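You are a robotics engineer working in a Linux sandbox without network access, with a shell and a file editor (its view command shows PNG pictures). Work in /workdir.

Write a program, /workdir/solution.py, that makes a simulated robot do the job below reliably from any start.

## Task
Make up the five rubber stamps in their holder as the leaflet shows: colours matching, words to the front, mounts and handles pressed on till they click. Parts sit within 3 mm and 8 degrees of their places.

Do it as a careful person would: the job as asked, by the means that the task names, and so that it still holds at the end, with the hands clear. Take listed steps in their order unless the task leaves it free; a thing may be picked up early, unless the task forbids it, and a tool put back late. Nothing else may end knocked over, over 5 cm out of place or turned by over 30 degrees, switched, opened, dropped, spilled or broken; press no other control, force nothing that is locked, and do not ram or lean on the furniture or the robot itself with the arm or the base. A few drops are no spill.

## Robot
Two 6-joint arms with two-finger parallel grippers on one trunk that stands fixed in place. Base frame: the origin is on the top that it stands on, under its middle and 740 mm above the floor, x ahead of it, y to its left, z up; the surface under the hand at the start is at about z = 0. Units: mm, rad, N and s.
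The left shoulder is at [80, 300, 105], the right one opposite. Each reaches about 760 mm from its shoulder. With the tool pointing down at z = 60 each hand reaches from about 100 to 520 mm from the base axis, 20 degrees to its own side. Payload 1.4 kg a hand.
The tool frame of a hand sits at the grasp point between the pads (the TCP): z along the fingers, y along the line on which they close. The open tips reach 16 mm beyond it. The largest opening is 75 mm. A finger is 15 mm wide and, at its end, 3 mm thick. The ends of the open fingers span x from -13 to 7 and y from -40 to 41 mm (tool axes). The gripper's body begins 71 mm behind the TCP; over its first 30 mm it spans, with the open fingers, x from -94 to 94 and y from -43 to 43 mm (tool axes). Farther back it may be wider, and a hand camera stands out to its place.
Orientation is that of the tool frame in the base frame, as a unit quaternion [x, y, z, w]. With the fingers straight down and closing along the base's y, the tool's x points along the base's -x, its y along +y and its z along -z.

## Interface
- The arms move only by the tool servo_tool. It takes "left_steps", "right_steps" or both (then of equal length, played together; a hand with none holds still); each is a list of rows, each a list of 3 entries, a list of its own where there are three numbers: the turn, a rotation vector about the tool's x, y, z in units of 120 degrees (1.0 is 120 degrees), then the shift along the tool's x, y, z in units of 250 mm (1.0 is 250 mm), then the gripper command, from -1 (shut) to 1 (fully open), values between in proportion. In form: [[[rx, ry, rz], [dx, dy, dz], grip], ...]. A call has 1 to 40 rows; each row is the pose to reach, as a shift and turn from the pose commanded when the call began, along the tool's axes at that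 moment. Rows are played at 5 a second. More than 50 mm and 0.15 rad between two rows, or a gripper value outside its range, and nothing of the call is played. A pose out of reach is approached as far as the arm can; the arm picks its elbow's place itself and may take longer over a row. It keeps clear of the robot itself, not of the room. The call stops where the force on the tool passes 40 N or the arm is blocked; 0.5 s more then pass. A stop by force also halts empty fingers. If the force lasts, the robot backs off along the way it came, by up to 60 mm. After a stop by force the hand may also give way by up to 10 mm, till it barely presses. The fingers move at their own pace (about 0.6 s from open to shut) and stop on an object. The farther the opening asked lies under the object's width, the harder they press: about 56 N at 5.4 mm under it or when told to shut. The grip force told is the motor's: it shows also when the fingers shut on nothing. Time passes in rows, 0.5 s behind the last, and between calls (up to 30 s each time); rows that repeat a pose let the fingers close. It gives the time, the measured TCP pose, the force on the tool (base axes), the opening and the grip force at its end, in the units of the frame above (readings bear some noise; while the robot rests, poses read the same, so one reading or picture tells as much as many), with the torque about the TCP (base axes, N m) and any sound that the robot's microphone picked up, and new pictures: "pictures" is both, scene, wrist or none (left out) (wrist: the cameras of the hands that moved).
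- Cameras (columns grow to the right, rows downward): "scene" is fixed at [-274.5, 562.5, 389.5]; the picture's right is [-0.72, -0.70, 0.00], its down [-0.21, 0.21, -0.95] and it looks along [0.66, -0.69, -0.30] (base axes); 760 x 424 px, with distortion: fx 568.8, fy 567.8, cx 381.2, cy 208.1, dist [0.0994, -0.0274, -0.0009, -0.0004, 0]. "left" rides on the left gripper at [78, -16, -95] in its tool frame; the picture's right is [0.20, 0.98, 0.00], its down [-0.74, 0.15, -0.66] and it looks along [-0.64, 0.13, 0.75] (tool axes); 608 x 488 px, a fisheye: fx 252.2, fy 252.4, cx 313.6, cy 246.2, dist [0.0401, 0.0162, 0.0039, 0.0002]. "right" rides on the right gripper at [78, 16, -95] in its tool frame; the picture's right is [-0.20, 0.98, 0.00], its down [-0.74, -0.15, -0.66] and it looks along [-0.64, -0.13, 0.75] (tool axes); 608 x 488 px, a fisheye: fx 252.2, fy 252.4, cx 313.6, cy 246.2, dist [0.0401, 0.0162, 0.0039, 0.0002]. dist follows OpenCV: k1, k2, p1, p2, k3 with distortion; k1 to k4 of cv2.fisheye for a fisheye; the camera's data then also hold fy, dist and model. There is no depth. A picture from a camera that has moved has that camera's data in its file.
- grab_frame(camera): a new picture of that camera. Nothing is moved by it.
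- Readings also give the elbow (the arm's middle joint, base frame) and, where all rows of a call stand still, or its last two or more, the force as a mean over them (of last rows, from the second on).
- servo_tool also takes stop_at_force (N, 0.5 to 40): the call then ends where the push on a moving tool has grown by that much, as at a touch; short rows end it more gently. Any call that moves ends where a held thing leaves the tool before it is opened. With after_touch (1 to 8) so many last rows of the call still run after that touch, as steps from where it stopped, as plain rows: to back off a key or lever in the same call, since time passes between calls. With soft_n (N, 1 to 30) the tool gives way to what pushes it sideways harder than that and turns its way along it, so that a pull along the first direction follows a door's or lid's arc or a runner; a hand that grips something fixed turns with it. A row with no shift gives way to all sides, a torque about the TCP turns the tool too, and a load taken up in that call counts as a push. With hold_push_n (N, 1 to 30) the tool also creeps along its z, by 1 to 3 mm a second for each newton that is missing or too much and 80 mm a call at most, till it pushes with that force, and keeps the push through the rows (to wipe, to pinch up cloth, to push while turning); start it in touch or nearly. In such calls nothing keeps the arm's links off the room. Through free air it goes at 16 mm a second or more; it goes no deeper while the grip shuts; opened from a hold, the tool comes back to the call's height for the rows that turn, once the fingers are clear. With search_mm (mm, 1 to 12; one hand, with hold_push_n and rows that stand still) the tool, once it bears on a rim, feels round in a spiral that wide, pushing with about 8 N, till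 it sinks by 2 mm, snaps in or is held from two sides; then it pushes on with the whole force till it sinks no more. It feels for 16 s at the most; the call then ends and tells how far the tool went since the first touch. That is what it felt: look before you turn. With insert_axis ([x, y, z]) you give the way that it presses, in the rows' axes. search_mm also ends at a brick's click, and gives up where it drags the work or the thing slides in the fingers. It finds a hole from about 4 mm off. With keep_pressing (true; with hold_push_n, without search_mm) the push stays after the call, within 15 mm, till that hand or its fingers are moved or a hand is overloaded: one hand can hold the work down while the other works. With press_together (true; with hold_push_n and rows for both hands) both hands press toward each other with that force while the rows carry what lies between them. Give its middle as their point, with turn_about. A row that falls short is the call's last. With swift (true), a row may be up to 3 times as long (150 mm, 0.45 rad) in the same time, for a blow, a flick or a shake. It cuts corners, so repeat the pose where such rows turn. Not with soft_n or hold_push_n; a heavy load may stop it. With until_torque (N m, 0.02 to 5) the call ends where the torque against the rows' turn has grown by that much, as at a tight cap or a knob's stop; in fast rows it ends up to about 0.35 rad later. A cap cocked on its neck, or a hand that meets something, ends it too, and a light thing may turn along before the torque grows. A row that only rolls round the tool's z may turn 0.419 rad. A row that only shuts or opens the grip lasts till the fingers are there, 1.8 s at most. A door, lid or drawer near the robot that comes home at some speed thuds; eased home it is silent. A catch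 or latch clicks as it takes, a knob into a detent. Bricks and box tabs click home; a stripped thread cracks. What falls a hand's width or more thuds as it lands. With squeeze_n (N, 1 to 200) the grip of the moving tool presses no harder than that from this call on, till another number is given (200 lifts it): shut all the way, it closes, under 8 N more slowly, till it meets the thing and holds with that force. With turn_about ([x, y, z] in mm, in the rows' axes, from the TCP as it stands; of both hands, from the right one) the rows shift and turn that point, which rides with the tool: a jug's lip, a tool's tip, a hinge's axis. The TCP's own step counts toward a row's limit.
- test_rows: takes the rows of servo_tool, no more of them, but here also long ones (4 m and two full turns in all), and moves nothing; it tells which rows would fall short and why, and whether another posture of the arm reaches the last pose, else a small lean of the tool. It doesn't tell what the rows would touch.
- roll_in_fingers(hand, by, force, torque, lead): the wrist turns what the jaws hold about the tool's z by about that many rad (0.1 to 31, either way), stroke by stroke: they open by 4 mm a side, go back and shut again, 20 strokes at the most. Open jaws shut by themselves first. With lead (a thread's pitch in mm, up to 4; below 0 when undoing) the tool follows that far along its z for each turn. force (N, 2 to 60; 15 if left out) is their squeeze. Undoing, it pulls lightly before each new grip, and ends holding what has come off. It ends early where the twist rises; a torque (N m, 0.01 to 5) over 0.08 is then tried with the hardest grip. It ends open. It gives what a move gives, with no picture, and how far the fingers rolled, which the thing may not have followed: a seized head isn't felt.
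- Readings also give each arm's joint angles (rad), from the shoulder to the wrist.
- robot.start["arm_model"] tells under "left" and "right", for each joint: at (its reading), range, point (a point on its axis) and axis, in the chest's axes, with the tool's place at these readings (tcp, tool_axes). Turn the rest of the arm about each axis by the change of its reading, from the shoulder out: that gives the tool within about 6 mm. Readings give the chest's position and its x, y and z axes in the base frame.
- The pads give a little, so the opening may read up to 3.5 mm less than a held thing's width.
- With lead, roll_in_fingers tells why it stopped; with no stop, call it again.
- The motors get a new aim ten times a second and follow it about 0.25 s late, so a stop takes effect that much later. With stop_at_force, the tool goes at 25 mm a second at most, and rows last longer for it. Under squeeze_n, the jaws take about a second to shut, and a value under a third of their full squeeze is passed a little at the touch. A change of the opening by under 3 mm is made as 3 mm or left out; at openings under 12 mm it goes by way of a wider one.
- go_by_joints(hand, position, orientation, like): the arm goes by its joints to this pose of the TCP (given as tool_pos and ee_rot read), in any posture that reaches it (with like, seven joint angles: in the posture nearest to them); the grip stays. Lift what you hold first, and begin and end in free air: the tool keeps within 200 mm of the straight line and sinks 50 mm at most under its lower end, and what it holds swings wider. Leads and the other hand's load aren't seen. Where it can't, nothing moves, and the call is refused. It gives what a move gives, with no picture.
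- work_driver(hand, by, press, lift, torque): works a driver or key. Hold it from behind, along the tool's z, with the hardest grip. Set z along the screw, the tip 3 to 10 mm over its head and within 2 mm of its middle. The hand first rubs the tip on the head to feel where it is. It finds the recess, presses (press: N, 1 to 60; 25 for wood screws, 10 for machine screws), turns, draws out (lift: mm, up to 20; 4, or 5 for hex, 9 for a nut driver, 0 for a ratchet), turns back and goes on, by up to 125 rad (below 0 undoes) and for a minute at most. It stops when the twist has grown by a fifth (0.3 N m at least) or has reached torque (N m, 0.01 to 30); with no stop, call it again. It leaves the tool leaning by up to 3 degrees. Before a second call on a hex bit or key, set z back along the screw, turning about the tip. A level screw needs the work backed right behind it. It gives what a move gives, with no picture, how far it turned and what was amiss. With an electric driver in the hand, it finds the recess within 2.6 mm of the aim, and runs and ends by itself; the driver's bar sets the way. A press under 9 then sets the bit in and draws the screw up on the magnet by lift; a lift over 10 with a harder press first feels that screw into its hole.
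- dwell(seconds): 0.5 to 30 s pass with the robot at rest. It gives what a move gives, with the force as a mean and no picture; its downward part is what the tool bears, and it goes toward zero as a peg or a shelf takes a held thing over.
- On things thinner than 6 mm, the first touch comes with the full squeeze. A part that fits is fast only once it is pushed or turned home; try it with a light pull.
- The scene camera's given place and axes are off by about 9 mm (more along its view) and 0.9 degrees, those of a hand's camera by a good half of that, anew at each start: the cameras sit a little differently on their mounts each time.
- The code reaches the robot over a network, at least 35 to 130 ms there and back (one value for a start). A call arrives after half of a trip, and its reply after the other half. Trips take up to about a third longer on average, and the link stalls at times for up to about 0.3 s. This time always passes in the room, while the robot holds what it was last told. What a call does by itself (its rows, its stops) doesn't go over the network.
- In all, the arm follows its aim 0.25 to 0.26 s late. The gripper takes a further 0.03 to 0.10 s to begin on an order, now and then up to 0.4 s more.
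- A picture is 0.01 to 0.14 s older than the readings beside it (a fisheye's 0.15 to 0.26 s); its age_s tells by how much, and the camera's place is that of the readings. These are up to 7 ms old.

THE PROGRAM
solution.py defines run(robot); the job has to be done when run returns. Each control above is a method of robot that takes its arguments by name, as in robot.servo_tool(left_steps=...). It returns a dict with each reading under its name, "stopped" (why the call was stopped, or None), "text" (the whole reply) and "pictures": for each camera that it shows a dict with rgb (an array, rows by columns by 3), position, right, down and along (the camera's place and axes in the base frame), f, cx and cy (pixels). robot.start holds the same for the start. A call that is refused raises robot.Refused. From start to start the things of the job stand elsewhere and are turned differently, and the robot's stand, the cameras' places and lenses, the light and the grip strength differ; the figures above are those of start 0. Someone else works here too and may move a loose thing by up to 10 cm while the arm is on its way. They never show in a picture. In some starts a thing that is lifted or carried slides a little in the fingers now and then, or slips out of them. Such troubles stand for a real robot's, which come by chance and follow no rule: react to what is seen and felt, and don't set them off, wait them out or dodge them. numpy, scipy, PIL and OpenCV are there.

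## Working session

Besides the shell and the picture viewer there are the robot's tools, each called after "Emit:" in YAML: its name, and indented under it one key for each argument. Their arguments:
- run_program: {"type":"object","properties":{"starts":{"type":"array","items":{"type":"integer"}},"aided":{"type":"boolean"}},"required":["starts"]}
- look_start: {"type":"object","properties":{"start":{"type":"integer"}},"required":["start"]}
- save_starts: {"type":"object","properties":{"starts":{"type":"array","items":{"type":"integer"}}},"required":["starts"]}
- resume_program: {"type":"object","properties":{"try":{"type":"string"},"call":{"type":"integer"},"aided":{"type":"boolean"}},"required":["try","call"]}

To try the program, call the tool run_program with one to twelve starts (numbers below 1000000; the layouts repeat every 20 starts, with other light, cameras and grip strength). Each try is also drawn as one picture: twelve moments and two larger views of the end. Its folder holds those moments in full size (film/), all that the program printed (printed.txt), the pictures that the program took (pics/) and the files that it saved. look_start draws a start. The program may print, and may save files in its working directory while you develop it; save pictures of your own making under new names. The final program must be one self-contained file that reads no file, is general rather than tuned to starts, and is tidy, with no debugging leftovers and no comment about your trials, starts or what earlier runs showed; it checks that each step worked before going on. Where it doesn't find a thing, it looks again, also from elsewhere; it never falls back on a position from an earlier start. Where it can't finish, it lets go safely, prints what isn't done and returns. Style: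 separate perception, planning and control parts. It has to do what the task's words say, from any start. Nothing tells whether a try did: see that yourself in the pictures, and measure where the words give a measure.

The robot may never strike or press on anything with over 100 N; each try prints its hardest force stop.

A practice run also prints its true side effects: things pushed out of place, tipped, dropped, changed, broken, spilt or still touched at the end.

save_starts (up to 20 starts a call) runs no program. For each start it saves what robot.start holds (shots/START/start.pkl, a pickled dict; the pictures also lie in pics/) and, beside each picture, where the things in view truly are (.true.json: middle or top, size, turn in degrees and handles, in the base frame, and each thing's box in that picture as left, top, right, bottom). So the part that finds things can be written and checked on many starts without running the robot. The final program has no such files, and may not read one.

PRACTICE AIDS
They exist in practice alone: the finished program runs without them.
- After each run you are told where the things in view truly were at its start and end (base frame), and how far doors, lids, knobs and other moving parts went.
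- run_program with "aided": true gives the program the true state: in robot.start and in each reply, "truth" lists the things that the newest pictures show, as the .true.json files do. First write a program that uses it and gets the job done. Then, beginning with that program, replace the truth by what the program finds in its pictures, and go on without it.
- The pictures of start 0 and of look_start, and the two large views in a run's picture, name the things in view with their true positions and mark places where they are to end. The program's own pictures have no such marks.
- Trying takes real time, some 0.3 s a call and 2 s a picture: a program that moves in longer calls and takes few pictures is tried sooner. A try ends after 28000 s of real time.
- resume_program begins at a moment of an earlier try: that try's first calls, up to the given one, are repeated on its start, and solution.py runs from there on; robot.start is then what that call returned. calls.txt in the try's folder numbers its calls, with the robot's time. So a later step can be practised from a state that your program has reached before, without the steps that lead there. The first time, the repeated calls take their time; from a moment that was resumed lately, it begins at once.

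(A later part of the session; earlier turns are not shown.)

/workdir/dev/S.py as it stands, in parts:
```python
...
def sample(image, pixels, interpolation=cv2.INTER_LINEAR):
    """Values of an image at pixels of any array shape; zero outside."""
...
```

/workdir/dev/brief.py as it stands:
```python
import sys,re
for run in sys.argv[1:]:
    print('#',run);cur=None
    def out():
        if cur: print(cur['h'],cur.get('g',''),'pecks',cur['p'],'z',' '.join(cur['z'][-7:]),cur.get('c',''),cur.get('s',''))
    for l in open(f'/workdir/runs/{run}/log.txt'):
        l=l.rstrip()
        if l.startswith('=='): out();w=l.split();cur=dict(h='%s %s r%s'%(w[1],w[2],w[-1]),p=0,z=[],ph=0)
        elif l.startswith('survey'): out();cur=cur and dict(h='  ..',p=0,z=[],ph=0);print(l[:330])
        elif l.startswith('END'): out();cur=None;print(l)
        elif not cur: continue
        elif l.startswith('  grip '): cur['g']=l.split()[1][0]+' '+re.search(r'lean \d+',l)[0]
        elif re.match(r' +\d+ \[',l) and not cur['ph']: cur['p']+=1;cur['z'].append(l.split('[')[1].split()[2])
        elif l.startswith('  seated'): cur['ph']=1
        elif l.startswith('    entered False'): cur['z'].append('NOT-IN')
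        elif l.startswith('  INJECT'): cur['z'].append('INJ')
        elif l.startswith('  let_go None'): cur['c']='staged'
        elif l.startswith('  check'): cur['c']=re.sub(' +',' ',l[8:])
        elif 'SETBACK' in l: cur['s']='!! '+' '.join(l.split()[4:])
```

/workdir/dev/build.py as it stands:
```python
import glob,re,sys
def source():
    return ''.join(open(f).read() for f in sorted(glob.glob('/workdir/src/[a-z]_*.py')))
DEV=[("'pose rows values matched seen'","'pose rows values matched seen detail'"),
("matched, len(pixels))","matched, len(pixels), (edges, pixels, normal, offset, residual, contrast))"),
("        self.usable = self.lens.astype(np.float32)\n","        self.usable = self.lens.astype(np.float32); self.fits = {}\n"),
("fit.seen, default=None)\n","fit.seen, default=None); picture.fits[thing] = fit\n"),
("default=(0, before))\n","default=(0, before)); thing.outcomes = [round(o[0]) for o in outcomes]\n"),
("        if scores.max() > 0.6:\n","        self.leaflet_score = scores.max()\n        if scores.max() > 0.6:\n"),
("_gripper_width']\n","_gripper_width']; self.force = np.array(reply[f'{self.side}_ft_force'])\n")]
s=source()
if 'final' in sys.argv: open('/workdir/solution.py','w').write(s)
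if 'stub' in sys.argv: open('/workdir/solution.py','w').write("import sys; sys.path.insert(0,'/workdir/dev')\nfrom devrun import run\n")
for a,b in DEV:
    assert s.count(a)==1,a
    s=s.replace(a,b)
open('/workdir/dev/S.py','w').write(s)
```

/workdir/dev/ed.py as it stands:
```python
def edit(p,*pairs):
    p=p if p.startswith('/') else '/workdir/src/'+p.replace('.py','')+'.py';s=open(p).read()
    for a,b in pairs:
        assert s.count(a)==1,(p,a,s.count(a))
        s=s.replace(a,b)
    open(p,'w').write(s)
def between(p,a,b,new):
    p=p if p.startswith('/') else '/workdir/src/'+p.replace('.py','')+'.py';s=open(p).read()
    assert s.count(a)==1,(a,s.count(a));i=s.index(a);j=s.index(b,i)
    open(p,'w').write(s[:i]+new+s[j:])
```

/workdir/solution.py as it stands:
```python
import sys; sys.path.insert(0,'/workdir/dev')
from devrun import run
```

Emit:
run_program:
  starts: [80,107,94,97,99,95,96,73]

```text
start 80: the program ran to its end; ended at 1237 s after 765 calls; force stops 0; side effects: none; picture: runs/029_start80/film.png
truly, at the start (base frame, mm): stamp holder middle [271.0, -198.0, 10.0], turned -79.0 degrees; blue stamp die middle [309.0, 81.0, 8.0], turned -158.0 degrees; red stamp die middle [294.0, 266.0, 8.0], turned -77.0 degrees; green stamp die middle [417.0, 156.0, 8.0], turned 70.0 degrees; yellow stamp die middle [530.0, 87.0, 8.0], turned 134.0 degrees; white stamp die middle [166.0, 36.0, 8.0], turned 140.0 degrees; received stamp mount middle [480.0, -498.0, 9.0], turned -151.0 degrees; blue stamp handle middle [434.0, -303.0, 35.0], turned -98.0 degrees; urgent stamp mount middle [452.0, -612.0, 9.0], turned -113.0 degrees; red stamp handle middle [458.0, -19.0, 11.0], turned 113.0 degrees; copy stamp mount middle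 [334.0, -483.0, 9.0], turned 118.0 degrees; green stamp handle middle [425.0, -364.0, 35.0], turned -98.0 degrees; paid stamp mount middle [396.0, -439.0, 9.0], turned -102.0 degrees; yellow stamp handle middle [450.0, -180.0, 35.0], turned -98.0 degrees; void stamp mount middle [216.0, -471.0, 9.0], turned -68.0 degrees; white stamp handle middle [442.0, -241.0, 35.0], turned -98.0 degrees
truly, at the end (base frame, mm): stamp holder middle [271.0, -198.0, 10.0], turned -79.0 degrees; blue stamp die middle [247.0, -74.0, 24.0], turned -79.0 degrees; red stamp die middle [262.0, -146.0, 24.0], turned -79.0 degrees; green stamp die middle [274.0, -213.0, 24.0], turned -79.0 degrees; yellow stamp die middle [286.0, -276.0, 24.0], turned -79.0 degrees; white stamp die middle [297.0, -333.0, 24.0], turned -79.0 degrees; received stamp mount middle [247.0, -74.0, 35.0], turned -79.0 degrees; blue stamp handle middle [247.0, -74.0, 63.0], turned -19.0 degrees; urgent stamp mount middle [262.0, -146.0, 35.0], turned -80.0 degrees; red stamp handle middle [262.0, -146.0, 63.0], turned 169.0 degrees; copy stamp mount middle [274.0, -213.0, 35.0], turned -78.0 degrees; green stamp handle middle [274.0, -213.0, 63.0], turned -18.0 degrees; paid stamp mount middle [286.0, -276.0, 35.0], turned -79.0 degrees; yellow stamp handle middle [286.0, -276.0, 63.0], turned -49.0 degrees; void stamp mount middle [297.0, -333.0, 35.0], turned -79.0 degrees; white stamp handle middle [297.0, -333.0, 63.0], turned 116.0 degrees
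All five stamps are made up.
real 929 calls 765 looks 121

start 107: the program ran to its end; ended at 1219 s after 737 calls; force stops 0; side effects: none; picture: runs/029_start107/film.png
truly, at the start (base frame, mm): stamp holder middle [286.0, -249.0, 10.0], turned -95.0 degrees; blue stamp die middle [185.0, -91.0, 8.0], turned 41.0 degrees; red stamp die middle [404.0, 32.0, 8.0], turned -14.0 degrees; green stamp die middle [516.0, 142.0, 8.0], turned -132.0 degrees; yellow stamp die middle [497.0, 4.0, 8.0], turned -93.0 degrees; white stamp die middle [325.0, 221.0, 8.0], turned 72.0 degrees; received stamp mount middle [422.0, -554.0, 9.0], turned -82.0 degrees; blue stamp handle middle [451.0, -260.0, 35.0], turned -83.0 degrees; urgent stamp mount middle [297.0, -663.0, 9.0], turned -124.0 degrees; red stamp handle middle [428.0, -75.0, 35.0], turned -83.0 degrees; copy stamp mount middle [337.0, -478.0, 9.0], turned -87.0 degrees; green stamp handle middle [402.0, -404.0, 11.0], turned -9.0 degrees; paid stamp mount middle [464.0, -462.0, 9.0], turned -95.0 degrees; yellow stamp handle middle [436.0, -137.0, 35.0], turned -83.0 degrees; void stamp mount middle [204.0, -527.0, 9.0], turned -51.0 degrees; white stamp handle middle [444.0, -198.0, 35.0], turned -83.0 degrees
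truly, at the end (base frame, mm): stamp holder middle [286.0, -249.0, 10.0], turned -95.0 degrees; blue stamp die middle [297.0, -122.0, 24.0], turned -95.0 degrees; red stamp die middle [291.0, -196.0, 24.0], turned -95.0 degrees; green stamp die middle [286.0, -264.0, 24.0], turned -95.0 degrees; yellow stamp die middle [280.0, -327.0, 24.0], turned -95.0 degrees; white stamp die middle [274.0, -386.0, 24.0], turned -95.0 degrees; received stamp mount middle [297.0, -122.0, 35.0], turned -95.0 degrees; blue stamp handle middle [297.0, -122.0, 63.0], turned -5.0 degrees; urgent stamp mount middle [291.0, -196.0, 35.0], turned -95.0 degrees; red stamp handle middle [291.0, -196.0, 63.0], turned -95.0 degrees; copy stamp mount middle [286.0, -264.0, 35.0], turned -95.0 degrees; green stamp handle middle [286.0, -264.0, 63.0], turned -120.0 degrees; paid stamp mount middle [280.0, -327.0, 35.0], turned -95.0 degrees; yellow stamp handle middle [280.0, -327.0, 63.0], turned -155.0 degrees; void stamp mount middle [274.0, -386.0, 35.0], turned -94.0 degrees; white stamp handle middle [274.0, -386.0, 63.0], turned -94.0 degrees
All five stamps are made up.
real 938 calls 737 looks 121

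start 94: the program ran to its end; ended at 1153 s after 720 calls; force stops 0; side effects: none; picture: runs/029_start94/film.png
truly, at the start (base frame, mm): stamp holder middle [324.0, -185.0, 10.0], turned -89.0 degrees; blue stamp die middle [348.0, 87.0, 8.0], turned 28.0 degrees; red stamp die middle [399.0, 166.0, 8.0], turned -102.0 degrees; green stamp die middle [480.0, -308.0, 8.0], turned -65.0 degrees; yellow stamp die middle [254.0, 191.0, 8.0], turned -119.0 degrees; white stamp die middle [241.0, -217.0, 8.0], turned 15.0 degrees; received stamp mount middle [533.0, -472.0, 9.0], turned -114.0 degrees; blue stamp handle middle [407.0, -304.0, 35.0], turned -92.0 degrees; urgent stamp mount middle [422.0, -627.0, 9.0], turned -72.0 degrees; red stamp handle middle [461.0, -10.0, 11.0], turned 101.0 degrees; copy stamp mount middle [225.0, -471.0, 9.0], turned -114.0 degrees; green stamp handle middle [406.0, -366.0, 35.0], turned -92.0 degrees; paid stamp mount middle [369.0, -461.0, 9.0], turned -66.0 degrees; yellow stamp handle middle [411.0, -180.0, 35.0], turned -92.0 degrees; void stamp mount middle [440.0, -468.0, 9.0], turned -89.0 degrees; white stamp handle middle [409.0, -242.0, 35.0], turned -92.0 degrees
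truly, at the end (base frame, mm): stamp holder middle [324.0, -185.0, 10.0], turned -89.0 degrees; blue stamp die middle [322.0, -59.0, 24.0], turned -89.0 degrees; red stamp die middle [323.0, -133.0, 24.0], turned -89.0 degrees; green stamp die middle [325.0, -201.0, 24.0], turned -89.0 degrees; yellow stamp die middle [326.0, -265.0, 24.0], turned -89.0 degrees; white stamp die middle [326.0, -323.0, 24.0], turned -89.0 degrees; received stamp mount middle [322.0, -59.0, 35.0], turned -90.0 degrees; blue stamp handle middle [322.0, -59.0, 63.0], turned 75.0 degrees; urgent stamp mount middle [323.0, -133.0, 35.0], turned -89.0 degrees; red stamp handle middle [323.0, -133.0, 63.0], turned 162.0 degrees; copy stamp mount middle [325.0, -201.0, 35.0], turned -89.0 degrees; green stamp handle middle [325.0, -201.0, 63.0], turned -74.0 degrees; paid stamp mount middle [326.0, -265.0, 35.0], turned -89.0 degrees; yellow stamp handle middle [326.0, -265.0, 63.0], turned 91.0 degrees; void stamp mount middle [326.0, -323.0, 35.0], turned -89.0 degrees; white stamp handle middle [326.0, -323.0, 63.0], turned 46.0 degrees
All five stamps are made up.
real 922 calls 720 looks 119

start 97: the program ran to its end; ended at 1323 s after 787 calls; force stops 0; side effects: none; picture: runs/029_start97/film.png
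truly, at the start (base frame, mm): stamp holder middle [325.0, -244.0, 10.0], turned -86.0 degrees; blue stamp die middle [214.0, -140.0, 8.0], turned 86.0 degrees; red stamp die middle [226.0, 34.0, 8.0], turned -172.0 degrees; green stamp die middle [536.0, 36.0, 8.0], turned 64.0 degrees; yellow stamp die middle [328.0, 158.0, 8.0], turned 163.0 degrees; white stamp die middle [483.0, -102.0, 8.0], turned 90.0 degrees; received stamp mount middle [459.0, -494.0, 9.0], turned 158.0 degrees; blue stamp handle middle [414.0, -331.0, 35.0], turned -92.0 degrees; urgent stamp mount middle [539.0, -491.0, 9.0], turned 35.0 degrees; red stamp handle middle [447.0, 10.0, 11.0], turned 23.0 degrees; copy stamp mount middle [242.0, -496.0, 9.0], turned -35.0 degrees; green stamp handle middle [412.0, -393.0, 35.0], turned -92.0 degrees; paid stamp mount middle [329.0, -532.0, 9.0], turned -99.0 degrees; yellow stamp handle middle [418.0, -207.0, 35.0], turned -92.0 degrees; void stamp mount middle [369.0, -620.0, 9.0], turned -122.0 degrees; white stamp handle middle [416.0, -269.0, 35.0], turned -92.0 degrees
truly, at the end (base frame, mm): stamp holder middle [325.0, -244.0, 10.0], turned -86.0 degrees; blue stamp die middle [317.0, -117.0, 24.0], turned -86.0 degrees; red stamp die middle [323.0, -192.0, 24.0], turned -87.0 degrees; green stamp die middle [326.0, -260.0, 24.0], turned -86.0 degrees; yellow stamp die middle [330.0, -324.0, 24.0], turned -86.0 degrees; white stamp die middle [334.0, -382.0, 24.0], turned -86.0 degrees; received stamp mount middle [317.0, -117.0, 35.0], turned -86.0 degrees; blue stamp handle middle [317.0, -117.0, 63.0], turned -101.0 degrees; urgent stamp mount middle [323.0, -192.0, 35.0], turned -87.0 degrees; red stamp handle middle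 [323.0, -192.0, 63.0], turned 142.0 degrees; copy stamp mount middle [326.0, -260.0, 35.0], turned -86.0 degrees; green stamp handle middle [326.0, -260.0, 63.0], turned 124.0 degrees; paid stamp mount middle [330.0, -324.0, 35.0], turned -87.0 degrees; yellow stamp handle middle [330.0, -324.0, 63.0], turned 64.0 degrees; void stamp mount middle [334.0, -382.0, 35.0], turned -86.0 degrees; white stamp handle middle [334.0, -382.0, 63.0], turned 109.0 degrees
All five stamps are made up.
real 976 calls 787 looks 125

start 99: the program ran to its end; ended at 1265 s after 778 calls; force stops 0; side effects: none; picture: runs/029_start99/film.png
truly, at the start (base frame, mm): stamp holder middle [211.0, -170.0, 10.0], turned 141.0 degrees; blue stamp die middle [158.0, 143.0, 8.0], turned 14.0 degrees; red stamp die middle [339.0, 3.0, 8.0], turned -56.0 degrees; green stamp die middle [428.0, -60.0, 8.0], turned -130.0 degrees; yellow stamp die middle [240.0, 166.0, 8.0], turned 30.0 degrees; white stamp die middle [88.0, 72.0, 8.0], turned -90.0 degrees; received stamp mount middle [608.0, -154.0, 9.0], turned -153.0 degrees; blue stamp handle middle [359.0, -115.0, 35.0], turned -40.0 degrees; urgent stamp mount middle [601.0, -314.0, 9.0], turned -27.0 degrees; red stamp handle middle [216.0, 4.0, 35.0], turned -40.0 degrees; copy stamp mount middle [366.0, -343.0, 9.0], turned 86.0 degrees; green stamp handle middle [523.0, -118.0, 11.0], turned 24.0 degrees; paid stamp mount middle [507.0, -240.0, 9.0], turned -33.0 degrees; yellow stamp handle middle [264.0, -36.0, 35.0], turned -40.0 degrees; void stamp mount middle [513.0, -355.0, 9.0], turned 179.0 degrees; white stamp handle middle [311.0, -75.0, 35.0], turned -40.0 degrees
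truly, at the end (base frame, mm): stamp holder middle [211.0, -170.0, 10.0], turned 141.0 degrees; blue stamp die middle [309.0, -249.0, 24.0], turned 141.0 degrees; red stamp die middle [252.0, -203.0, 24.0], turned 141.0 degrees; green stamp die middle [198.0, -159.0, 24.0], turned 141.0 degrees; yellow stamp die middle [150.0, -119.0, 24.0], turned 141.0 degrees; white stamp die middle [104.0, -82.0, 24.0], turned 142.0 degrees; received stamp mount middle [309.0, -249.0, 35.0], turned 141.0 degrees; blue stamp handle middle [309.0, -249.0, 63.0], turned -69.0 degrees; urgent stamp mount middle [252.0, -203.0, 35.0], turned 141.0 degrees; red stamp handle middle [252.0, -203.0, 63.0], turned -99.0 degrees; copy stamp mount middle [198.0, -159.0, 35.0], turned 140.0 degrees; green stamp handle middle [198.0, -159.0, 63.0], turned -95.0 degrees; paid stamp mount middle [150.0, -119.0, 35.0], turned 141.0 degrees; yellow stamp handle middle [150.0, -119.0, 63.0], turned -69.0 degrees; void stamp mount middle [104.0, -82.0, 35.0], turned 142.0 degrees; white stamp handle middle [104.0, -82.0, 63.0], turned 22.0 degrees
All five stamps are made up.
real 994 calls 778 looks 125

start 95: the program ran to its end; ended at 1447 s after 870 calls; force stops 0; side effects: none; picture: runs/029_start95/film.png
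truly, at the start (base frame, mm): stamp holder middle [330.0, -201.0, 10.0], turned -41.0 degrees; blue stamp die middle [192.0, 194.0, 8.0], turned 19.0 degrees; red stamp die middle [479.0, -92.0, 8.0], turned -41.0 degrees; green stamp die middle [101.0, 19.0, 8.0], turned 28.0 degrees; yellow stamp die middle [205.0, -240.0, 8.0], turned 148.0 degrees; white stamp die middle [129.0, 241.0, 8.0], turned -115.0 degrees; received stamp mount middle [621.0, -168.0, 9.0], turned -19.0 degrees; blue stamp handle middle [418.0, -123.0, 35.0], turned -41.0 degrees; urgent stamp mount middle [690.0, -279.0, 9.0], turned -60.0 degrees; red stamp handle middle [279.0, 0.0, 35.0], turned -41.0 degrees; copy stamp mount middle [473.0, -380.0, 9.0], turned 180.0 degrees; green stamp handle middle [465.0, -164.0, 35.0], turned -41.0 degrees; paid stamp mount middle [590.0, -299.0, 9.0], turned 86.0 degrees; yellow stamp handle middle [325.0, -41.0, 35.0], turned -41.0 degrees; void stamp mount middle [530.0, -437.0, 9.0], turned -78.0 degrees; white stamp handle middle [372.0, -82.0, 35.0], turned -41.0 degrees
truly, at the end (base frame, mm): stamp holder middle [330.0, -201.0, 10.0], turned -41.0 degrees; blue stamp die middle [235.0, -116.0, 24.0], turned -41.0 degrees; red stamp die middle [291.0, -165.0, 24.0], turned -41.0 degrees; green stamp die middle [342.0, -211.0, 24.0], turned -42.0 degrees; yellow stamp die middle [390.0, -252.0, 24.0], turned -41.0 degrees; white stamp die middle [434.0, -291.0, 24.0], turned -41.0 degrees; received stamp mount middle [235.0, -116.0, 35.0], turned -42.0 degrees; blue stamp handle middle [235.0, -116.0, 63.0], turned -12.0 degrees; urgent stamp mount middle [291.0, -165.0, 35.0], turned -41.0 degrees; red stamp handle middle [291.0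, -165.0, 63.0], turned 4.0 degrees; copy stamp mount middle [342.0, -211.0, 35.0], turned -42.0 degrees; green stamp handle middle [342.0, -211.0, 63.0], turned 49.0 degrees; paid stamp mount middle [390.0, -252.0, 35.0], turned -41.0 degrees; yellow stamp handle middle [390.0, -252.0, 63.0], turned -132.0 degrees; void stamp mount middle [434.0, -291.0, 35.0], turned -41.0 degrees; white stamp handle middle [434.0, -291.0, 63.0], turned -86.0 degrees
yellow die: the fingers did not close on it as they should
white die: it slipped out of the fingers
All five stamps are made up.
real 959 calls 870 looks 136

start 96: the program ran to its end; ended at 1248 s after 769 calls; force stops 0; side effects: none; picture: runs/029_start96/film.png
truly, at the start (base frame, mm): stamp holder middle [317.0, -217.0, 10.0], turned -40.0 degrees; blue stamp die middle [106.0, 66.0, 8.0], turned 35.0 degrees; red stamp die middle [335.0, -6.0, 8.0], turned -58.0 degrees; green stamp die middle [311.0, 201.0, 8.0], turned -91.0 degrees; yellow stamp die middle [213.0, -235.0, 8.0], turned 131.0 degrees; white stamp die middle [160.0, -26.0, 8.0], turned 87.0 degrees; received stamp mount middle [587.0, -396.0, 9.0], turned -78.0 degrees; blue stamp handle middle [431.0, -194.0, 35.0], turned -45.0 degrees; urgent stamp mount middle [703.0, -310.0, 9.0], turned 130.0 degrees; red stamp handle middle [299.0, -63.0, 35.0], turned -45.0 degrees; copy stamp mount middle [450.0, -420.0, 9.0], turned -3.0 degrees; green stamp handle middle [474.0, -238.0, 35.0], turned -45.0 degrees; paid stamp mount middle [569.0, -280.0, 9.0], turned -115.0 degrees; yellow stamp handle middle [343.0, -107.0, 35.0], turned -45.0 degrees; void stamp mount middle [448.0, -513.0, 9.0], turned -152.0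 degrees; white stamp handle middle [387.0, -151.0, 35.0], turned -45.0 degrees
truly, at the end (base frame, mm): stamp holder middle [317.0, -217.0, 10.0], turned -40.0 degrees; blue stamp die middle [219.0, -137.0, 24.0], turned -40.0 degrees; red stamp die middle [276.0, -184.0, 24.0], turned -40.0 degrees; green stamp die middle [330.0, -228.0, 24.0], turned -40.0 degrees; yellow stamp die middle [379.0, -268.0, 24.0], turned -39.0 degrees; white stamp die middle [424.0, -305.0, 24.0], turned -40.0 degrees; received stamp mount middle [219.0, -137.0, 35.0], turned -39.0 degrees; blue stamp handle middle [219.0, -137.0, 63.0], turned -130.0 degrees; urgent stamp mount middle [276.0, -184.0, 35.0], turned -39.0 degrees; red stamp handle middle [276.0, -184.0, 63.0], turned 171.0 degrees; copy stamp mount middle [330.0, -228.0, 35.0], turned -40.0 degrees; green stamp handle middle [330.0, -228.0, 63.0], turned 5.0 degrees; paid stamp mount middle [379.0, -268.0, 35.0], turned -39.0 degrees; yellow stamp handle middle [379.0, -268.0, 63.0], turned -69.0 degrees; void stamp mount middle [424.0, -305.0, 35.0], turned -39.0 degrees; white stamp handle middle [424.0, -305.0, 63.0], turned 35.0 degrees
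All five stamps are made up.
real 912 calls 769 looks 122

start 73: the program ran to its end; ended at 1618 s after 996 calls; force stops 0; side effects: none; picture: runs/029_start73/film.png
truly, at the start (base frame, mm): stamp holder middle [258.0, -131.0, 10.0], turned -44.0 degrees; blue stamp die middle [133.0, 122.0, 8.0], turned -81.0 degrees; red stamp die middle [150.0, 221.0, 8.0], turned 19.0 degrees; green stamp die middle [263.0, 70.0, 8.0], turned -17.0 degrees; yellow stamp die middle [14.0, -161.0, 8.0], turned -60.0 degrees; white stamp die middle [-85.0, 164.0, 8.0], turned -13.0 degrees; received stamp mount middle [487.0, -192.0, 9.0], turned -28.0 degrees; blue stamp handle middle [360.0, -124.0, 35.0], turned -45.0 degrees; urgent stamp mount middle [580.0, -292.0, 9.0], turned -37.0 degrees; red stamp handle middle [228.0, 8.0, 35.0], turned -45.0 degrees; copy stamp mount middle [282.0, -294.0, 9.0], turned -41.0 degrees; green stamp handle middle [404.0, -168.0, 35.0], turned -45.0 degrees; paid stamp mount middle [517.0, -319.0, 9.0], turned 138.0 degrees; yellow stamp handle middle [272.0, -36.0, 35.0], turned -45.0 degrees; void stamp mount middle [450.0, -470.0, 9.0], turned 24.0 degrees; white stamp handle middle [316.0, -80.0, 35.0], turned -45.0 degrees
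truly, at the end (base frame, mm): stamp holder middle [258.0, -131.0, 10.0], turned -44.0 degrees; blue stamp die middle [167.0, -43.0, 24.0], turned -44.0 degrees; red stamp die middle [220.0, -94.0, 24.0], turned -45.0 degrees; green stamp die middle [269.0, -142.0, 24.0], turned -44.0 degrees; yellow stamp die middle [315.0, -186.0, 24.0], turned -45.0 degrees; white stamp die middle [356.0, -228.0, 24.0], turned -45.0 degrees; received stamp mount middle [167.0, -43.0, 35.0], turned -45.0 degrees; blue stamp handle middle [167.0, -43.0, 63.0], turned -29.0 degrees; urgent stamp mount middle [220.0, -94.0, 35.0], turned -44.0 degrees; red stamp handle middle [220.0, -94.0, 63.0], turned 77.0 degrees; copy stamp mount middle [269.0, -142.0, 35.0], turned -44.0 degrees; green stamp handle middle [269.0, -142.0, 63.0], turned -44.0 degrees; paid stamp mount middle [315.0, -186.0, 35.0], turned -45.0 degrees; yellow stamp handle middle [315.0, -186.0, 63.0], turned 31.0 degrees; void stamp mount middle [356.0, -228.0, 35.0], turned -45.0 degrees; white stamp handle middle [356.0, -228.0, 63.0], turned -75.0 degrees
white die: the white die is not to be found
All five stamps are made up.
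real 1154 calls 996 looks 186
```

```bash
cd /workdir; OMP_NUM_THREADS=1 python dev/brief.py 029_start{80,107,94,97,99,95,96,73} | cut -c1-170 | grep -v "pecks [234] z.* True \[\|pecks 0 z  staged"; awk '/^== yellow die/{c++} c==1' runs/029_start95/log.txt | head -9 | cut -c1-200; awk '/^== white die/{c++} c>=1' runs/029_start73/log.txt | grep -v "^  look.*survey" | head -32 | cut -c1-200
```

```text
# 029_start80
survey leaflet 3.19 [ 613. -196.] -92; yellow die [112, 102, 106, 115] d11 a-0; red mount [126, 173, 174, 159] d1 a8; red handle [282, 287, 283, 284, -47] d7 a0 [('left',
final inspect r925  pecks 0 z  True [ 0.2 -0.1 0. -0.1 -0. 15. ] 
END cpu 166 rss 434 real 929 calls 765 looks 121
# 029_start107
survey leaflet 3.50 [ 637. -235.] -90; red die [195, 199, 194, 200] d6 a-0; green die [85, 97, 162, 84] d8 a1; yellow die [111, 112, 112, 122] d7 a89 [('left', [0.4, 0.3,
final inspect r934  pecks 0 z  True [ -0. 0.1 -0.1 -0.2 0.4 -180. ] 
END cpu 163 rss 437 real 938 calls 737 looks 121
# 029_start94
survey holder [67, 440, 428, -151, 434, -185, -154] d12 a-0; rack [267, 267, 267, 267, 268, 156, 270] d13 a-0; leaflet 3.02 [ 621. -211.] -90; red die [223, 217, 192, 188
final inspect r916  pecks 0 z  True [ -0. 0.2 0.1 0.1 0.4 -45. ] 
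END cpu 173 rss 435 real 922 calls 720 looks 119
# 029_start97
survey rack [245, 245, 249, 0, 248, -3, 60] d5 a0; leaflet 3.57 [ 636. -237.] -91; green die [173, 165, 163, 162] d12 a-2; blue mount [226, 236, 221, 222] d6 a-0; green m
final inspect r971  pecks 0 z  True [ 0.2 -0.1 0.1 0.1 0.3 15. ] 
END cpu 192 rss 436 real 976 calls 787 looks 125
# 029_start99
survey leaflet 2.68 [508. 109.] -45; green handle [110, 119, 133, 125, -67] d5 a0 [('left', [0.5, -0.2, 0.0, -0.3, 2.2, -5.7]), ('right', [-0.2, -0.1, 0.0, -6.4, -0.7, -2
final inspect r989  pecks 0 z  True [-0.2 0.1 -0. -0. 0.1 60. ] 
END cpu 191 rss 437 real 994 calls 778 looks 125
# 029_start95
survey leaflet 2.71 [502.  89.] -45 [('left', [0.4, -0.1, 0.6, -1.8, 0.6, -0.3]), ('right', [-0.5, 0.2, 0.3, -3.0, -1.9, 0.3])] {'left': 10, 'right': 9}
green die r472 r lean 10 pecks 8 z 1.8 2.9 2.1 2.6 2.7 2.1 -1.5 True [-0.1 0. -0. -0. -0.1 -0.5] 
yellow die r512 r lean 0 pecks 0 z   !! the fingers did not close on it as they should
white die r574 l lean 30 pecks 0 z   !! it slipped out of the fingers
final inspect r954  pecks 0 z  True [ 0.1 -0. -0. 0.1 0.2 -45. ] 
END cpu 169 rss 437 real 959 calls 870 looks 136
# 029_start96
survey leaflet 2.98 [562. -20.] -47; blue die [211, 211, 209, 205] d9 a-0; red die [175, 173, 184, 176] d6 a-0; green die [139, 144, 138, 138] d6 a-0; yellow die [226, 21
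final inspect r906  pecks 0 z  True [ 0.2 -0. 0. -0.1 0.1 -105. ] 
END cpu 156 rss 458 real 912 calls 769 looks 122
# 029_start73
survey leaflet 2.57 [471.  74.] -45; white die MISSING [-29, -34, -16, -43] [('left', [0.4, 0.7, -0.1, -1.9, 3.4, 4.5]), ('right', [0.4, 0.0, 0.2, -0.8, 1.6, 0.7])] {'lef
yellow die r567 l lean 30 pecks 14 z 3. 4. 4.3 2.9 4.5 4.8 2. True [-0.1 -0.2 -0.1 -0.1 -0.1 -0. ] 
white die r622  pecks 0 z   
survey leaflet 2.57 [472.  74.] -45; blue die [163, 163, 163, 164] d166 a37; red die [147, 147, 143, 140] d321 a-63; green die [139, 142, 141, 142] d210 a-27; yellow die 
  ..  pecks 0 z   
survey leaflet 2.57 [472.  74.] -45; blue die [163, 163, 163, 164] d166 a37; red die [147, 147, 143, 140] d321 a-63; green die [139, 142, 141, 142] d211 a-27; yellow die 
  ..  pecks 0 z   
survey leaflet 2.57 [472.  74.] -45; blue die [163, 163, 163, 164] d166 a37; red die [147, 147, 143, 140] d321 a-63; green die [139, 142, 141, 142] d211 a-27; yellow die 
  ..  pecks 0 z   !! the white die is not to be found
white die r713  pecks 0 z   
survey leaflet 2.57 [472.  73.] -45; blue die [163, 163, 163, 164] d166 a37; red die [147, 147, 143, 140] d321 a-63; green die [139, 142, 141, 142] d211 a-27; yellow die 
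  ..  pecks 0 z   
survey leaflet 2.57 [471.  73.] -45; blue die [163, 163, 163, 164] d166 a37; red die [147, 147, 143, 140] d321 a-63; green die [139, 142, 141, 142] d211 a-27; yellow die 
final inspect r1148  pecks 0 z  True [ 0.1 0. 0.1 -0.1 0.5 -30. ] 
END cpu 269 rss 437 real 1154 calls 996 looks 186
== yellow die call 190 t 0 real 512
  look 37 r view<look_closely H:106/133 dy:38/39 R:65/72 L:10/14 db:39/42 dg:36/36 hr:49/51
  located yellow die [ 205.5 -240.4    5.6] tilt 0 head 148 False [205, 205, 206, 205]
  look 38 r pick H:106/133 dy:37/38 R:49/55 db:22/25 dr:31/42 hw:12/18
  grip right [ 206. -241.   22.] lean 0 w 40.0 hold [-0.   0.  22.3] room 0.59
  down 3.9>3.9 1.1>1.1 -0.2>-0.2
  look 39 r grip dy:37/38 H:94/121 R:21/26 dr:18/28
  !! SETBACK yellow die the fingers did not close on it as they should
== white die call 281 t 0 real 622
survey leaflet 2.57 [472.  74.] -45; blue die [163, 163, 163, 164] d166 a37; red die [147, 147, 143, 140] d321 a-63; green die [139, 142, 141, 142] d210 a-27; yellow die [70, 56, 70, 9] d302 a15; whit
survey leaflet 2.57 [472.  74.] -45; blue die [163, 163, 163, 164] d166 a37; red die [147, 147, 143, 140] d321 a-63; green die [139, 142, 141, 142] d211 a-27; yellow die [70, 56, 70, 9] d302 a15; whit
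survey leaflet 2.57 [472.  74.] -45; blue die [163, 163, 163, 164] d166 a37; red die [147, 147, 143, 140] d321 a-63; green die [139, 142, 141, 142] d211 a-27; yellow die [70, 56, 70, 9] d302 a15; whit
  !! SETBACK white die the white die is not to be found
== white die call 389 t 0 real 713
survey leaflet 2.57 [472.  73.] -45; blue die [163, 163, 163, 164] d166 a37; red die [147, 147, 143, 140] d321 a-63; green die [139, 142, 141, 142] d211 a-27; yellow die [70, 56, 70, 9] d302 a15; whit
  look 91 r view<look_closely dw:13/38
  look 92 r view<look_closely dw:11/30
  look 93 r view<look_closely dw:16/29 mw:69/78
  look 94 r view<look_closely dw:10/38
survey leaflet 2.57 [471.  73.] -45; blue die [163, 163, 163, 164] d166 a37; red die [147, 147, 143, 140] d321 a-63; green die [139, 142, 141, 142] d211 a-27; yellow die [70, 56, 70, 9] d302 a15 [('le
  look 110 l view<look_closely H:25/33 dw:26/30
  located white die [-83.8 168.5   5.5] tilt 0 head -13 False [-4, -8, -6, -7, -14]
  look 111 l pick H:116/120 dw:30/30 R:57/63 L:16/18
  grip left [-85. 167.  22.] lean 0 w 34.0 hold [-0.  -0.  22.3] room 0.31
  down 2.9>2.9 1.4>1.4 0.5>0.5
  look 112 l grip dw:30/30 H:81/88 R:50/56
  gripped 32.8 inhand [ 0.  -0.6 -0.4 -0.2 -0.   0. ]
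  look 113 l check_hold<check_hold dw:16/16 H:28/32 R:45/48 L:32/32 db:20/21 hr:24/26 hy:15/15 hw:15/15
    before  after  inhand [ 0.  -1.2 -0.9 -0.2 -0.1 -0. ] w 32.8
  let_go None [130.1  85.3  -0.8] clicks 0
== white die call 545 t 923 real 877
  look 114 r pick H:29/38 dw:29/30 R:38/43 L:6/15 db:29/30 hr:43/56 hy:13/13
  grip right [132.  86.  22.] lean 0 w 34.0 hold [ 0.   0.  22.3] room 0.39
  down 3.9>3.8 1.2>1.2 0.2>0.1
  look 115 r grip dw:30/30 H:21/31 R:33/39 L:0/16 db:21/21 hr:45/54
  gripped 32.8 inhand [ 0.1 -0.2  0.6 -0.  -0.1  0. ]
  look 116 r check_hold<check_hold dw:24/24 H:105/140 R:61/81 L:11/27 dr:51/55 dg:33/36 dy:38/39 mr:60/63 mg:45/49 my:80/92 mw:44/47 hb:45/46 hr:42/50 hg:28/29 hy:48/58 hw:38/54
    before [ 2.4 -1.  43.   0.1 -0.5  0.1] after [ 2.3 -0.7 43.2  0.3 -0.7 -0. ] inhand [ 0.1 -0.8  0.5 -0.1  0.  -0.1] w 32.8
  look 117 r check_hold<check_hold dw:24/24 H:94/120 R:46/48 L:3/13 dr:23/37 dg:33/36 dy:39/39 mr:68/71 mg:42/44 my:71/90 hb:30/32 hr:29/29 hg:34/34 hy:47/54 hw:34/54
    before [-0.1  0.3  9.3  0.3  0.   0. ] after [ 0.3 -0.1  9.4  0.5  0.1 -0.2] inhand [ 0.1 -0.8  0.5  0.   0.  -0. ] w 32.8
```

```bash
cd /workdir/dev; cat t72.py; sed -n 252,356p ../src/f_perception.py; sed -n 482,519p ../src/f_perception.py
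```

```text
from zoom import *
ims=[]
for a in sys.argv[1:]:
    run,name=a.split(':');w,P,by,pics=survey_pics(run);r=[p for p in pics if p.side=='right'];l=[p for p in pics if p.side=='left'];tr=truth(int(run.split('start')[1]));t=by[name]
    P.find(by['holder'],r);P.keep_best([partial(P.follow,p,P.holder) for p in l],l,P.holder);P.find_leaflet(r)
    for p in pics: p.relate_to_table(P.camera(p),Boxes(w.boxes()))
    n=0
    for i,p in enumerate(pics):
        c=p.project(transform(inv(P.camera(p)),tr[name][:3,3]+9*Z)).astype(int)
        if not (30<c[1]<350 and 40<c[0]<570 and p.usable[c[1],c[0]]) or n>=4: continue
        n+=1;sl=np.s_[c[1]-30:c[1]+30,c[0]-40:c[0]+40];P.claim_known(p,[t])
        print(run,i,'%.2f %.2f'%(P.colours_agree(p,t,tr[name]),P.examine(p,t,tr[name]).score),p.colour[c[1]-3:c[1]+3,c[0]-3:c[0]+3].mean((0,1)),[(round(s.score,2),norm(s.pose[:2,3]-tr[name][:2,3]).round()) for s in P.sight(p,t,WORK_CENTRE,650,resting_poses(t.kind,t.colour)[:1])])
        ims+=[cv2.resize(x,None,fx=4,fy=4,interpolation=0) for x in (p.rgb[sl][::-1,::-1,::-1].astype('u1'),classes(p)[::-1,::-1][sl][::-1,::-1])]
grid(ims,4)
    def claim_known(self, picture, except_for=()):
        to_camera = inv(self.camera(picture))
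        picture.unclaimed = picture.usable.copy()
        for thing in self.world.things:
            if thing.known and thing is not self.leaflet and thing not in except_for:
                picture.claim(thing.shape, to_camera @ self.world.pose(thing))

    def likely_spots(self, picture, thing, around, radius):
        """Spots on the table where the picture has a blot of the thing's colours and size, and how clear each is."""
        camera, small = self.camera(picture), thing in self.parts
        step, window = (4, 5) if small else (12, 3)
        offsets = np.arange(-radius - 40, radius + 40, step)
        spots = np.dstack(np.meshgrid(around[0] + offsets, around[1] + offsets, 12.0))
        pixels = picture.project(transform(inv(camera), spots))
        colours, unclaimed = sample(picture.colour, pixels), sample(picture.unclaimed, pixels)
        blot = likeness(colours, thing) * unclaimed
        if thing.kind == 'mount':
            blot = cv2.morphologyEx(blot, cv2.MORPH_CLOSE, np.ones((3, 3)))
        strength = cv2.blur(blot, (window, window))
        if small:
            strength -= cv2.blur(blot, (25, 25))
        bare = cv2.blur(np.maximum(evidence(colours, 0), 0) * unclaimed, (21, 21))
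        keep = (strength > 0.25) & (bare > 0.1) & (norm(spots[..., :2] - around[:2], axis=-1) < radius)
        keep &= (norm(spots - camera[:3, 3], axis=-1) < 700) & (spots[..., 0] > TABLE_REAR)
        if small:
            keep &= strength >= cv2.dilate(strength, np.ones((7, 7))) - 0.25
            keep &= np.min([norm(spots - base, axis=-1) for base in ARM_BASE.values()], axis=0) < 700
            keep &= norm(spots, axis=-1) > POST_RADIUS
            keep[1::2] = keep[:, 1::2] = False
        spots, strength = spots[keep], strength[keep]
        if self.leaflet.known:
            stand = Boxes([(self.world.pose(self.leaflet) @ box, half) for box, half in self.leaflet.shape.boxes])
            strength = strength * ~stand.hide(camera[:3, 3], spots)
        order = np.argsort(-strength)[:120 if small else 400]
        order = order[strength[order] > 0]
        return spots[order] * (1, 1, 0), strength[order]

    def sight(self, picture, thing, around, radius, resting):
        """The best matches for a thing that lies in one of the resting poses within a radius of a spot."""
        spots, strength = self.likely_spots(picture, thing, around, radius)
        if not len(spots):
            return []
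        headings = turn(Z, np.arange(0, 360, 20 if thing in self.parts else 6) * DEG)
        poses = (make_pose(position=spots)[:, None, None] @ headings[:, None] @ np.array(resting)).reshape(-1, 4, 4)
        patches = select(thing.shape.patches, slice(None, None, 1 + len(thing.shape.patches.point) // 80))
        to_camera = inv(self.camera(picture))
        scores = np.concatenate([colour_score(picture, patches, to_camera @ some, picture.unclaimed)
                                 for some in np.array_split(poses, 1 + len(poses) // 2000)])
        scores += 0.5 * np.repeat(strength - strength.max(), len(poses) // len(spots)) * (thing in self.parts)
        sightings, centres = [], transform(poses, centre_of(thing.shape)[None])[:, 0]
        floor = max(0.05, scores.max() - 0.3)
        while len(sightings) < 3 + len(resting) and scores.max() > floor:
            best = scores.argmax()
            twins = poses[best] @ turn(Z, np.arange(0, 360, {'die': 90, 'rack': 180}.get(thing.kind, 360)) * DEG)
            guesses = twins[:2] if thing.kind == 'die' and poses[best][2, 2] > 0.9 else twins[:1]
            sightings.append(max((self.examine(picture, thing, guess) for guess in guesses), key=lambda sighting: sighting.score))
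            alike = (poses[:, None, :3, :3] * twins[:, :3, :3]).sum((2, 3)).max(1) > 1 + 2 * np.cos(50 * DEG)
            scores[alike & (norm(centres - centres[best], axis=1) < (25 if thing in self.parts else 50))] = -1
        return sightings

    def examine(self, picture, thing, pose):
        """Fit a thing near a guessed pose, leaving the world as it is."""
        camera, blockers = self.camera(picture), self.blockers(picture, thing)
        guess = Frame(pose, np.zeros((6, len(self.world.state)))).seen_from(self.world.camera_frame(picture.side))
        freedom = spread((6, 6, 0.3), (0.2, 0.2, 10 if thing in self.parts else 3))
        covariance = self.world.uncertainty(guess) + in_own_axes(pose, freedom)
        found = search_pose(picture, thing.shape, guess.pose, covariance, blockers, picture.unclaimed, 200 if thing in self.parts else 700)
        fit = fit_edges(picture, thing.shape, found, (guess.pose, 4 * covariance), blockers, (3, 3, 2, 2))
        if fit:
            found = fit.pose
        word = word_side(picture, thing, found) if thing.kind == 'die' and pose[2, 2] > 0.9 else 0
        if word < 0:
            found = found @ turn(Z, np.pi)
        score = (fit.matched / (fit.seen + 8) if fit else 0) + 0.1 * min(abs(word), 2)
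        score += self.colours_agree(picture, thing, camera @ found) - self.spills_over(picture, thing, camera @ found) / 2
        return Sighting(picture, camera @ found, score)

    def adopt(self, thing, sighting, resting):
        """Enter a sighted thing into the world, lying on the table."""
        picture, seen = sighting.picture, inv(self.camera(sighting.picture)) @ sighting.pose
        if thing not in self.parts and thing.known and self.world.pose(thing)[:3, 0] @ sighting.pose[:3, 0] < 0:
            sighting, seen = sighting._replace(pose=sighting.pose @ turn(Z, np.pi)), seen @ turn(Z, np.pi)
        self.world.put(thing, None, settled(thing, sighting.pose, resting), ON_TABLE)
        self.world.unsettle(thing, spread((0, 0, 0.4), (0.5, 0.5, 0)) * (thing.kind == 'handle'))
        predict = self.predictor(picture, thing)
        frame = predict()
        fit = fit_edges(picture, thing.shape, seen, (frame.pose, self.world.uncertainty(frame)), self.blockers(picture, thing), (3, 2, 2))
        if not (fit and fit.matched > MATCH_SHARE * fit.seen and self.world.correct(predict, fit.pose, fit.rows, fit.values, 30)):
            self.world.put(thing, None, thing.anchor, ON_TABLE / 25)

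    def find(self, thing, pictures, around=WORK_CENTRE, radius=650, any_way_up=False):
        """Search the pictures for a thing that lies on the table. Returns how well it was seen, or zero."""
        resting = resting_poses(thing.kind, thing.colour)[:None if any_way_up else 1]
        for picture in pictures:
            self.claim_known(picture, self.world.with_riders(thing))
        sightings = [sighting for picture in pictures for sighting in self.sight(picture, thing, around, radius, resting)
                     if sighting.score > 0.5 and not self.is_ruled_out(thing, sighting.pose)]
        weight = 0.2 if thing in self.parts else 0.5
        sightings.sort(key=lambda sighting: -sighting.score - weight * sum(self.colours_agree(picture, thing, sighting.pose) for picture in pictures))
        attempts = [partial(self.adopt, thing, sighting, resting) for sighting in sightings[:4 if thing in self.parts else 7]]
        if thing.kind == 'handle':
            attempts += [partial(self.stand_in_rack, thing, hole) for hole in self.world.free_holes()
                         if norm((self.world.pose(self.rack) @ hole)[:2, 3] - around[:2]) < radius]
        return self.keep_best(attempts + [lambda: None] * thing.known, pictures, thing)

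    def survey(self, pictures):
        """Find whatever is not yet known in pictures from all over the table."""
        by_side = {side: [picture for picture in pictures if picture.side == side] for side in SIDES}
        if not self.holder.known and self.find(self.holder, by_side['right']):
            self.keep_best([partial(self.follow, picture, self.holder) for picture in by_side['left']], by_side['left'], self.holder)
            self.holder.sure = True
        if not self.holder.known:
            return
        if not self.leaflet.known:
            self.find_leaflet(by_side['right'])
        for picture in pictures:
            picture.relate_to_table(self.camera(picture), Boxes(self.world.boxes()))
        if not self.rack.sure:
            self.find_rack(by_side['right'])
        for picture in pictures:
            self.follow_all(picture)
        self.find_clearest_first([part for part in self.parts if part.kind == 'mount' and not part.known], pictures)
        for colour in COLOURS:
            self.find_alike([part for part in self.parts if part.colour == colour and part.kind != 'mount' and not part.known], pictures)

    def find_clearest_first(self, parts, pictures):
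        """Find parts that differ in little but their labels; the one that a place suits best gets it."""
        before, supports = self.world.save(), {}
        for part in parts:
            supports[part] = self.find(part, pictures, any_way_up=part.tumbled)
            self.world.restore(before)
        for part in sorted(parts, key=supports.get, reverse=True):
            self.find(part, pictures, any_way_up=part.tumbled)

    def find_alike(self, parts, pictures):
        """Find parts of one colour, which may be taken for each other, in the order that suits the pictures best."""
        before, outcomes = self.world.save(), []
        for order in permutations(parts):
            self.world.restore(before)
            outcomes.append((sum(self.find(part, pictures, any_way_up=part.tumbled) for part in order), self.world.save()))
        self.world.restore(max(outcomes, key=lambda outcome: outcome[0])[1])
```

```bash
cd /workdir/dev; OMP_NUM_THREADS=1 python t72.py '029_start73:white die'
```

```text
029_start73 3 0.58 1.36 [-0.02  0.12  0.06] [(1.47, np.float64(555.0)), (0.74, np.float64(41.0)), (0.73, np.float64(214.0)), (1.31, np.float64(313.0))]
029_start73 4 0.67 1.23 [-0.02  0.1   0.06] [(1.07, np.float64(143.0)), (0.72, np.float64(42.0)), (1.03, np.float64(137.0)), (0.66, np.float64(85.0))]
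029_start73 5 0.86 1.50 [-0.02  0.13  0.07] [(0.74, np.float64(47.0)), (0.73, np.float64(63.0)), (0.69, np.float64(355.0)), (1.28, np.float64(566.0))]
029_start73 13 -0.40 1.05 [ 0.01  0.02 -0.4 ] [(1.45, np.float64(504.0)), (0.88, np.float64(296.0)), (1.56, np.float64(226.0)), (1.22, np.float64(53.0))]
```

View /workdir/pics/m.png

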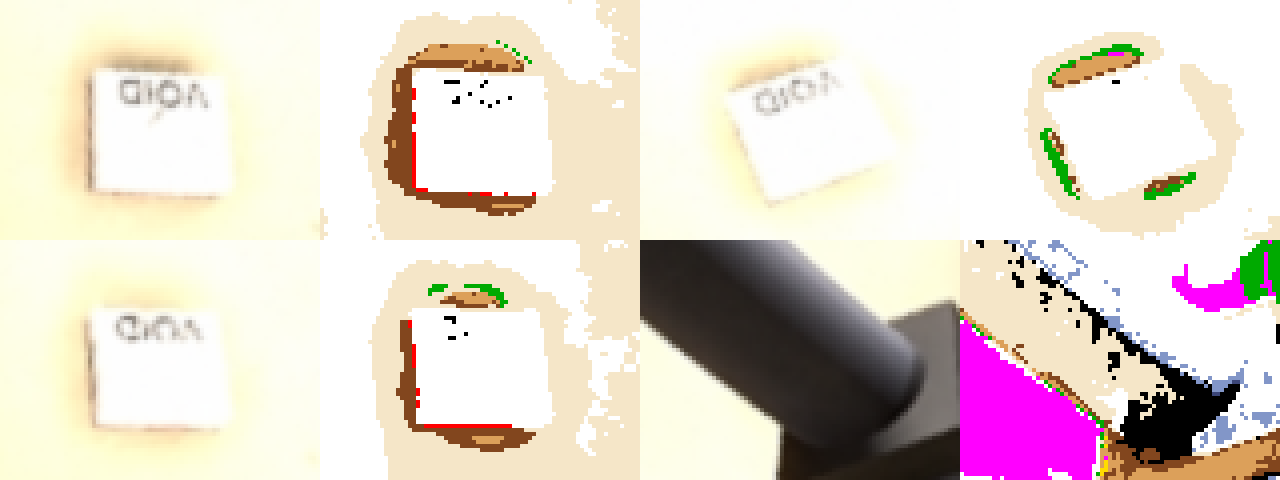

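```bash
cd /workdir/dev; cat > /tmp/e3.py <<'E'
import sys;sys.path.insert(0,'/workdir/dev')
from ed import *
edit('f_perception',
("""            blot = cv2.morphologyEx(blot, cv2.MORPH_CLOSE, np.ones((3, 3)))
""","""            blot = cv2.morphologyEx(blot, cv2.MORPH_CLOSE, np.ones((3, 3)))
        elif thing.colour == 'white':
            # Under glare the table looks white too, but not in the faint shadow that lies all round a part.
            blue = sample(picture.rgb, pixels)[..., 2]
            blot *= np.clip(cv2.morphologyEx(blue, cv2.MORPH_TOPHAT, np.ones((15, 15))) / 20, 0, 1)
"""))
E
python /tmp/e3.py; python build.py; OMP_NUM_THREADS=1 python t72.py '029_start73:white die' '029_start95:white die' '029_start80:white die'; cat t53.py
```

```text
029_start73 3 0.58 1.36 [-0.02  0.12  0.06] [(0.74, np.float64(41.0)), (1.47, np.float64(555.0)), (1.23, np.float64(4.0)), (1.31, np.float64(313.0))]
029_start73 4 0.67 1.23 [-0.02  0.1   0.06] [(1.02, np.float64(143.0)), (0.75, np.float64(41.0)), (0.72, np.float64(42.0)), (1.29, np.float64(329.0))]
029_start73 5 0.86 1.50 [-0.02  0.13  0.07] [(0.74, np.float64(47.0)), (0.8, np.float64(142.0)), (1.28, np.float64(566.0)), (0.79, np.float64(108.0))]
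029_start73 13 -0.40 1.05 [ 0.01  0.02 -0.4 ] [(1.4, np.float64(505.0)), (1.22, np.float64(53.0)), (0.78, np.float64(259.0)), (1.56, np.float64(226.0))]
029_start95 5 -0.96 0.50 [-0.    0.06 -1.17] [(1.06, np.float64(529.0)), (1.12, np.float64(180.0)), (1.13, np.float64(49.0)), (1.17, np.float64(545.0))]
029_start95 6 0.92 1.94 [-0.08  0.15  0.26] [(1.94, np.float64(1.0)), (1.07, np.float64(132.0)), (1.0, np.float64(202.0)), (0.88, np.float64(276.0))]
029_start95 12 0.32 0.61 [-0.05  0.1   0.14] [(1.33, np.float64(420.0)), (0.96, np.float64(354.0)), (1.05, np.float64(278.0)), (1.02, np.float64(298.0))]
029_start95 13 0.22 0.99 [-0.02  0.04  0.12] [(1.37, np.float64(437.0)), (0.74, np.float64(138.0)), (0.68, np.float64(126.0)), (0.87, np.float64(338.0))]
029_start80 1 0.76 1.71 [-0.09  0.17  0.17] [(1.78, np.float64(4.0)), (0.59, np.float64(457.0)), (0.4, np.float64(421.0))]
029_start80 2 0.76 1.45 [-0.08  0.18  0.22] [(1.67, np.float64(3.0)), (0.11, np.float64(403.0)), (0.51, np.float64(448.0))]
029_start80 3 0.77 1.76 [-0.09  0.19  0.14] [(1.14, np.float64(317.0)), (1.63, np.float64(3.0))]
029_start80 4 0.74 1.61 [-0.08  0.18  0.18] [(1.29, np.float64(334.0)), (1.71, np.float64(4.0)), (1.28, np.float64(341.0))]
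from replay import *
from tsurvey import report
for run in sys.argv[1:]:
    t0=time.time();w,P,by,pics=survey_pics(run);P.survey(pics);print(run,'%.0fs'%(time.time()-t0),report(P,int(run.split('start')[1])),flush=True)
```

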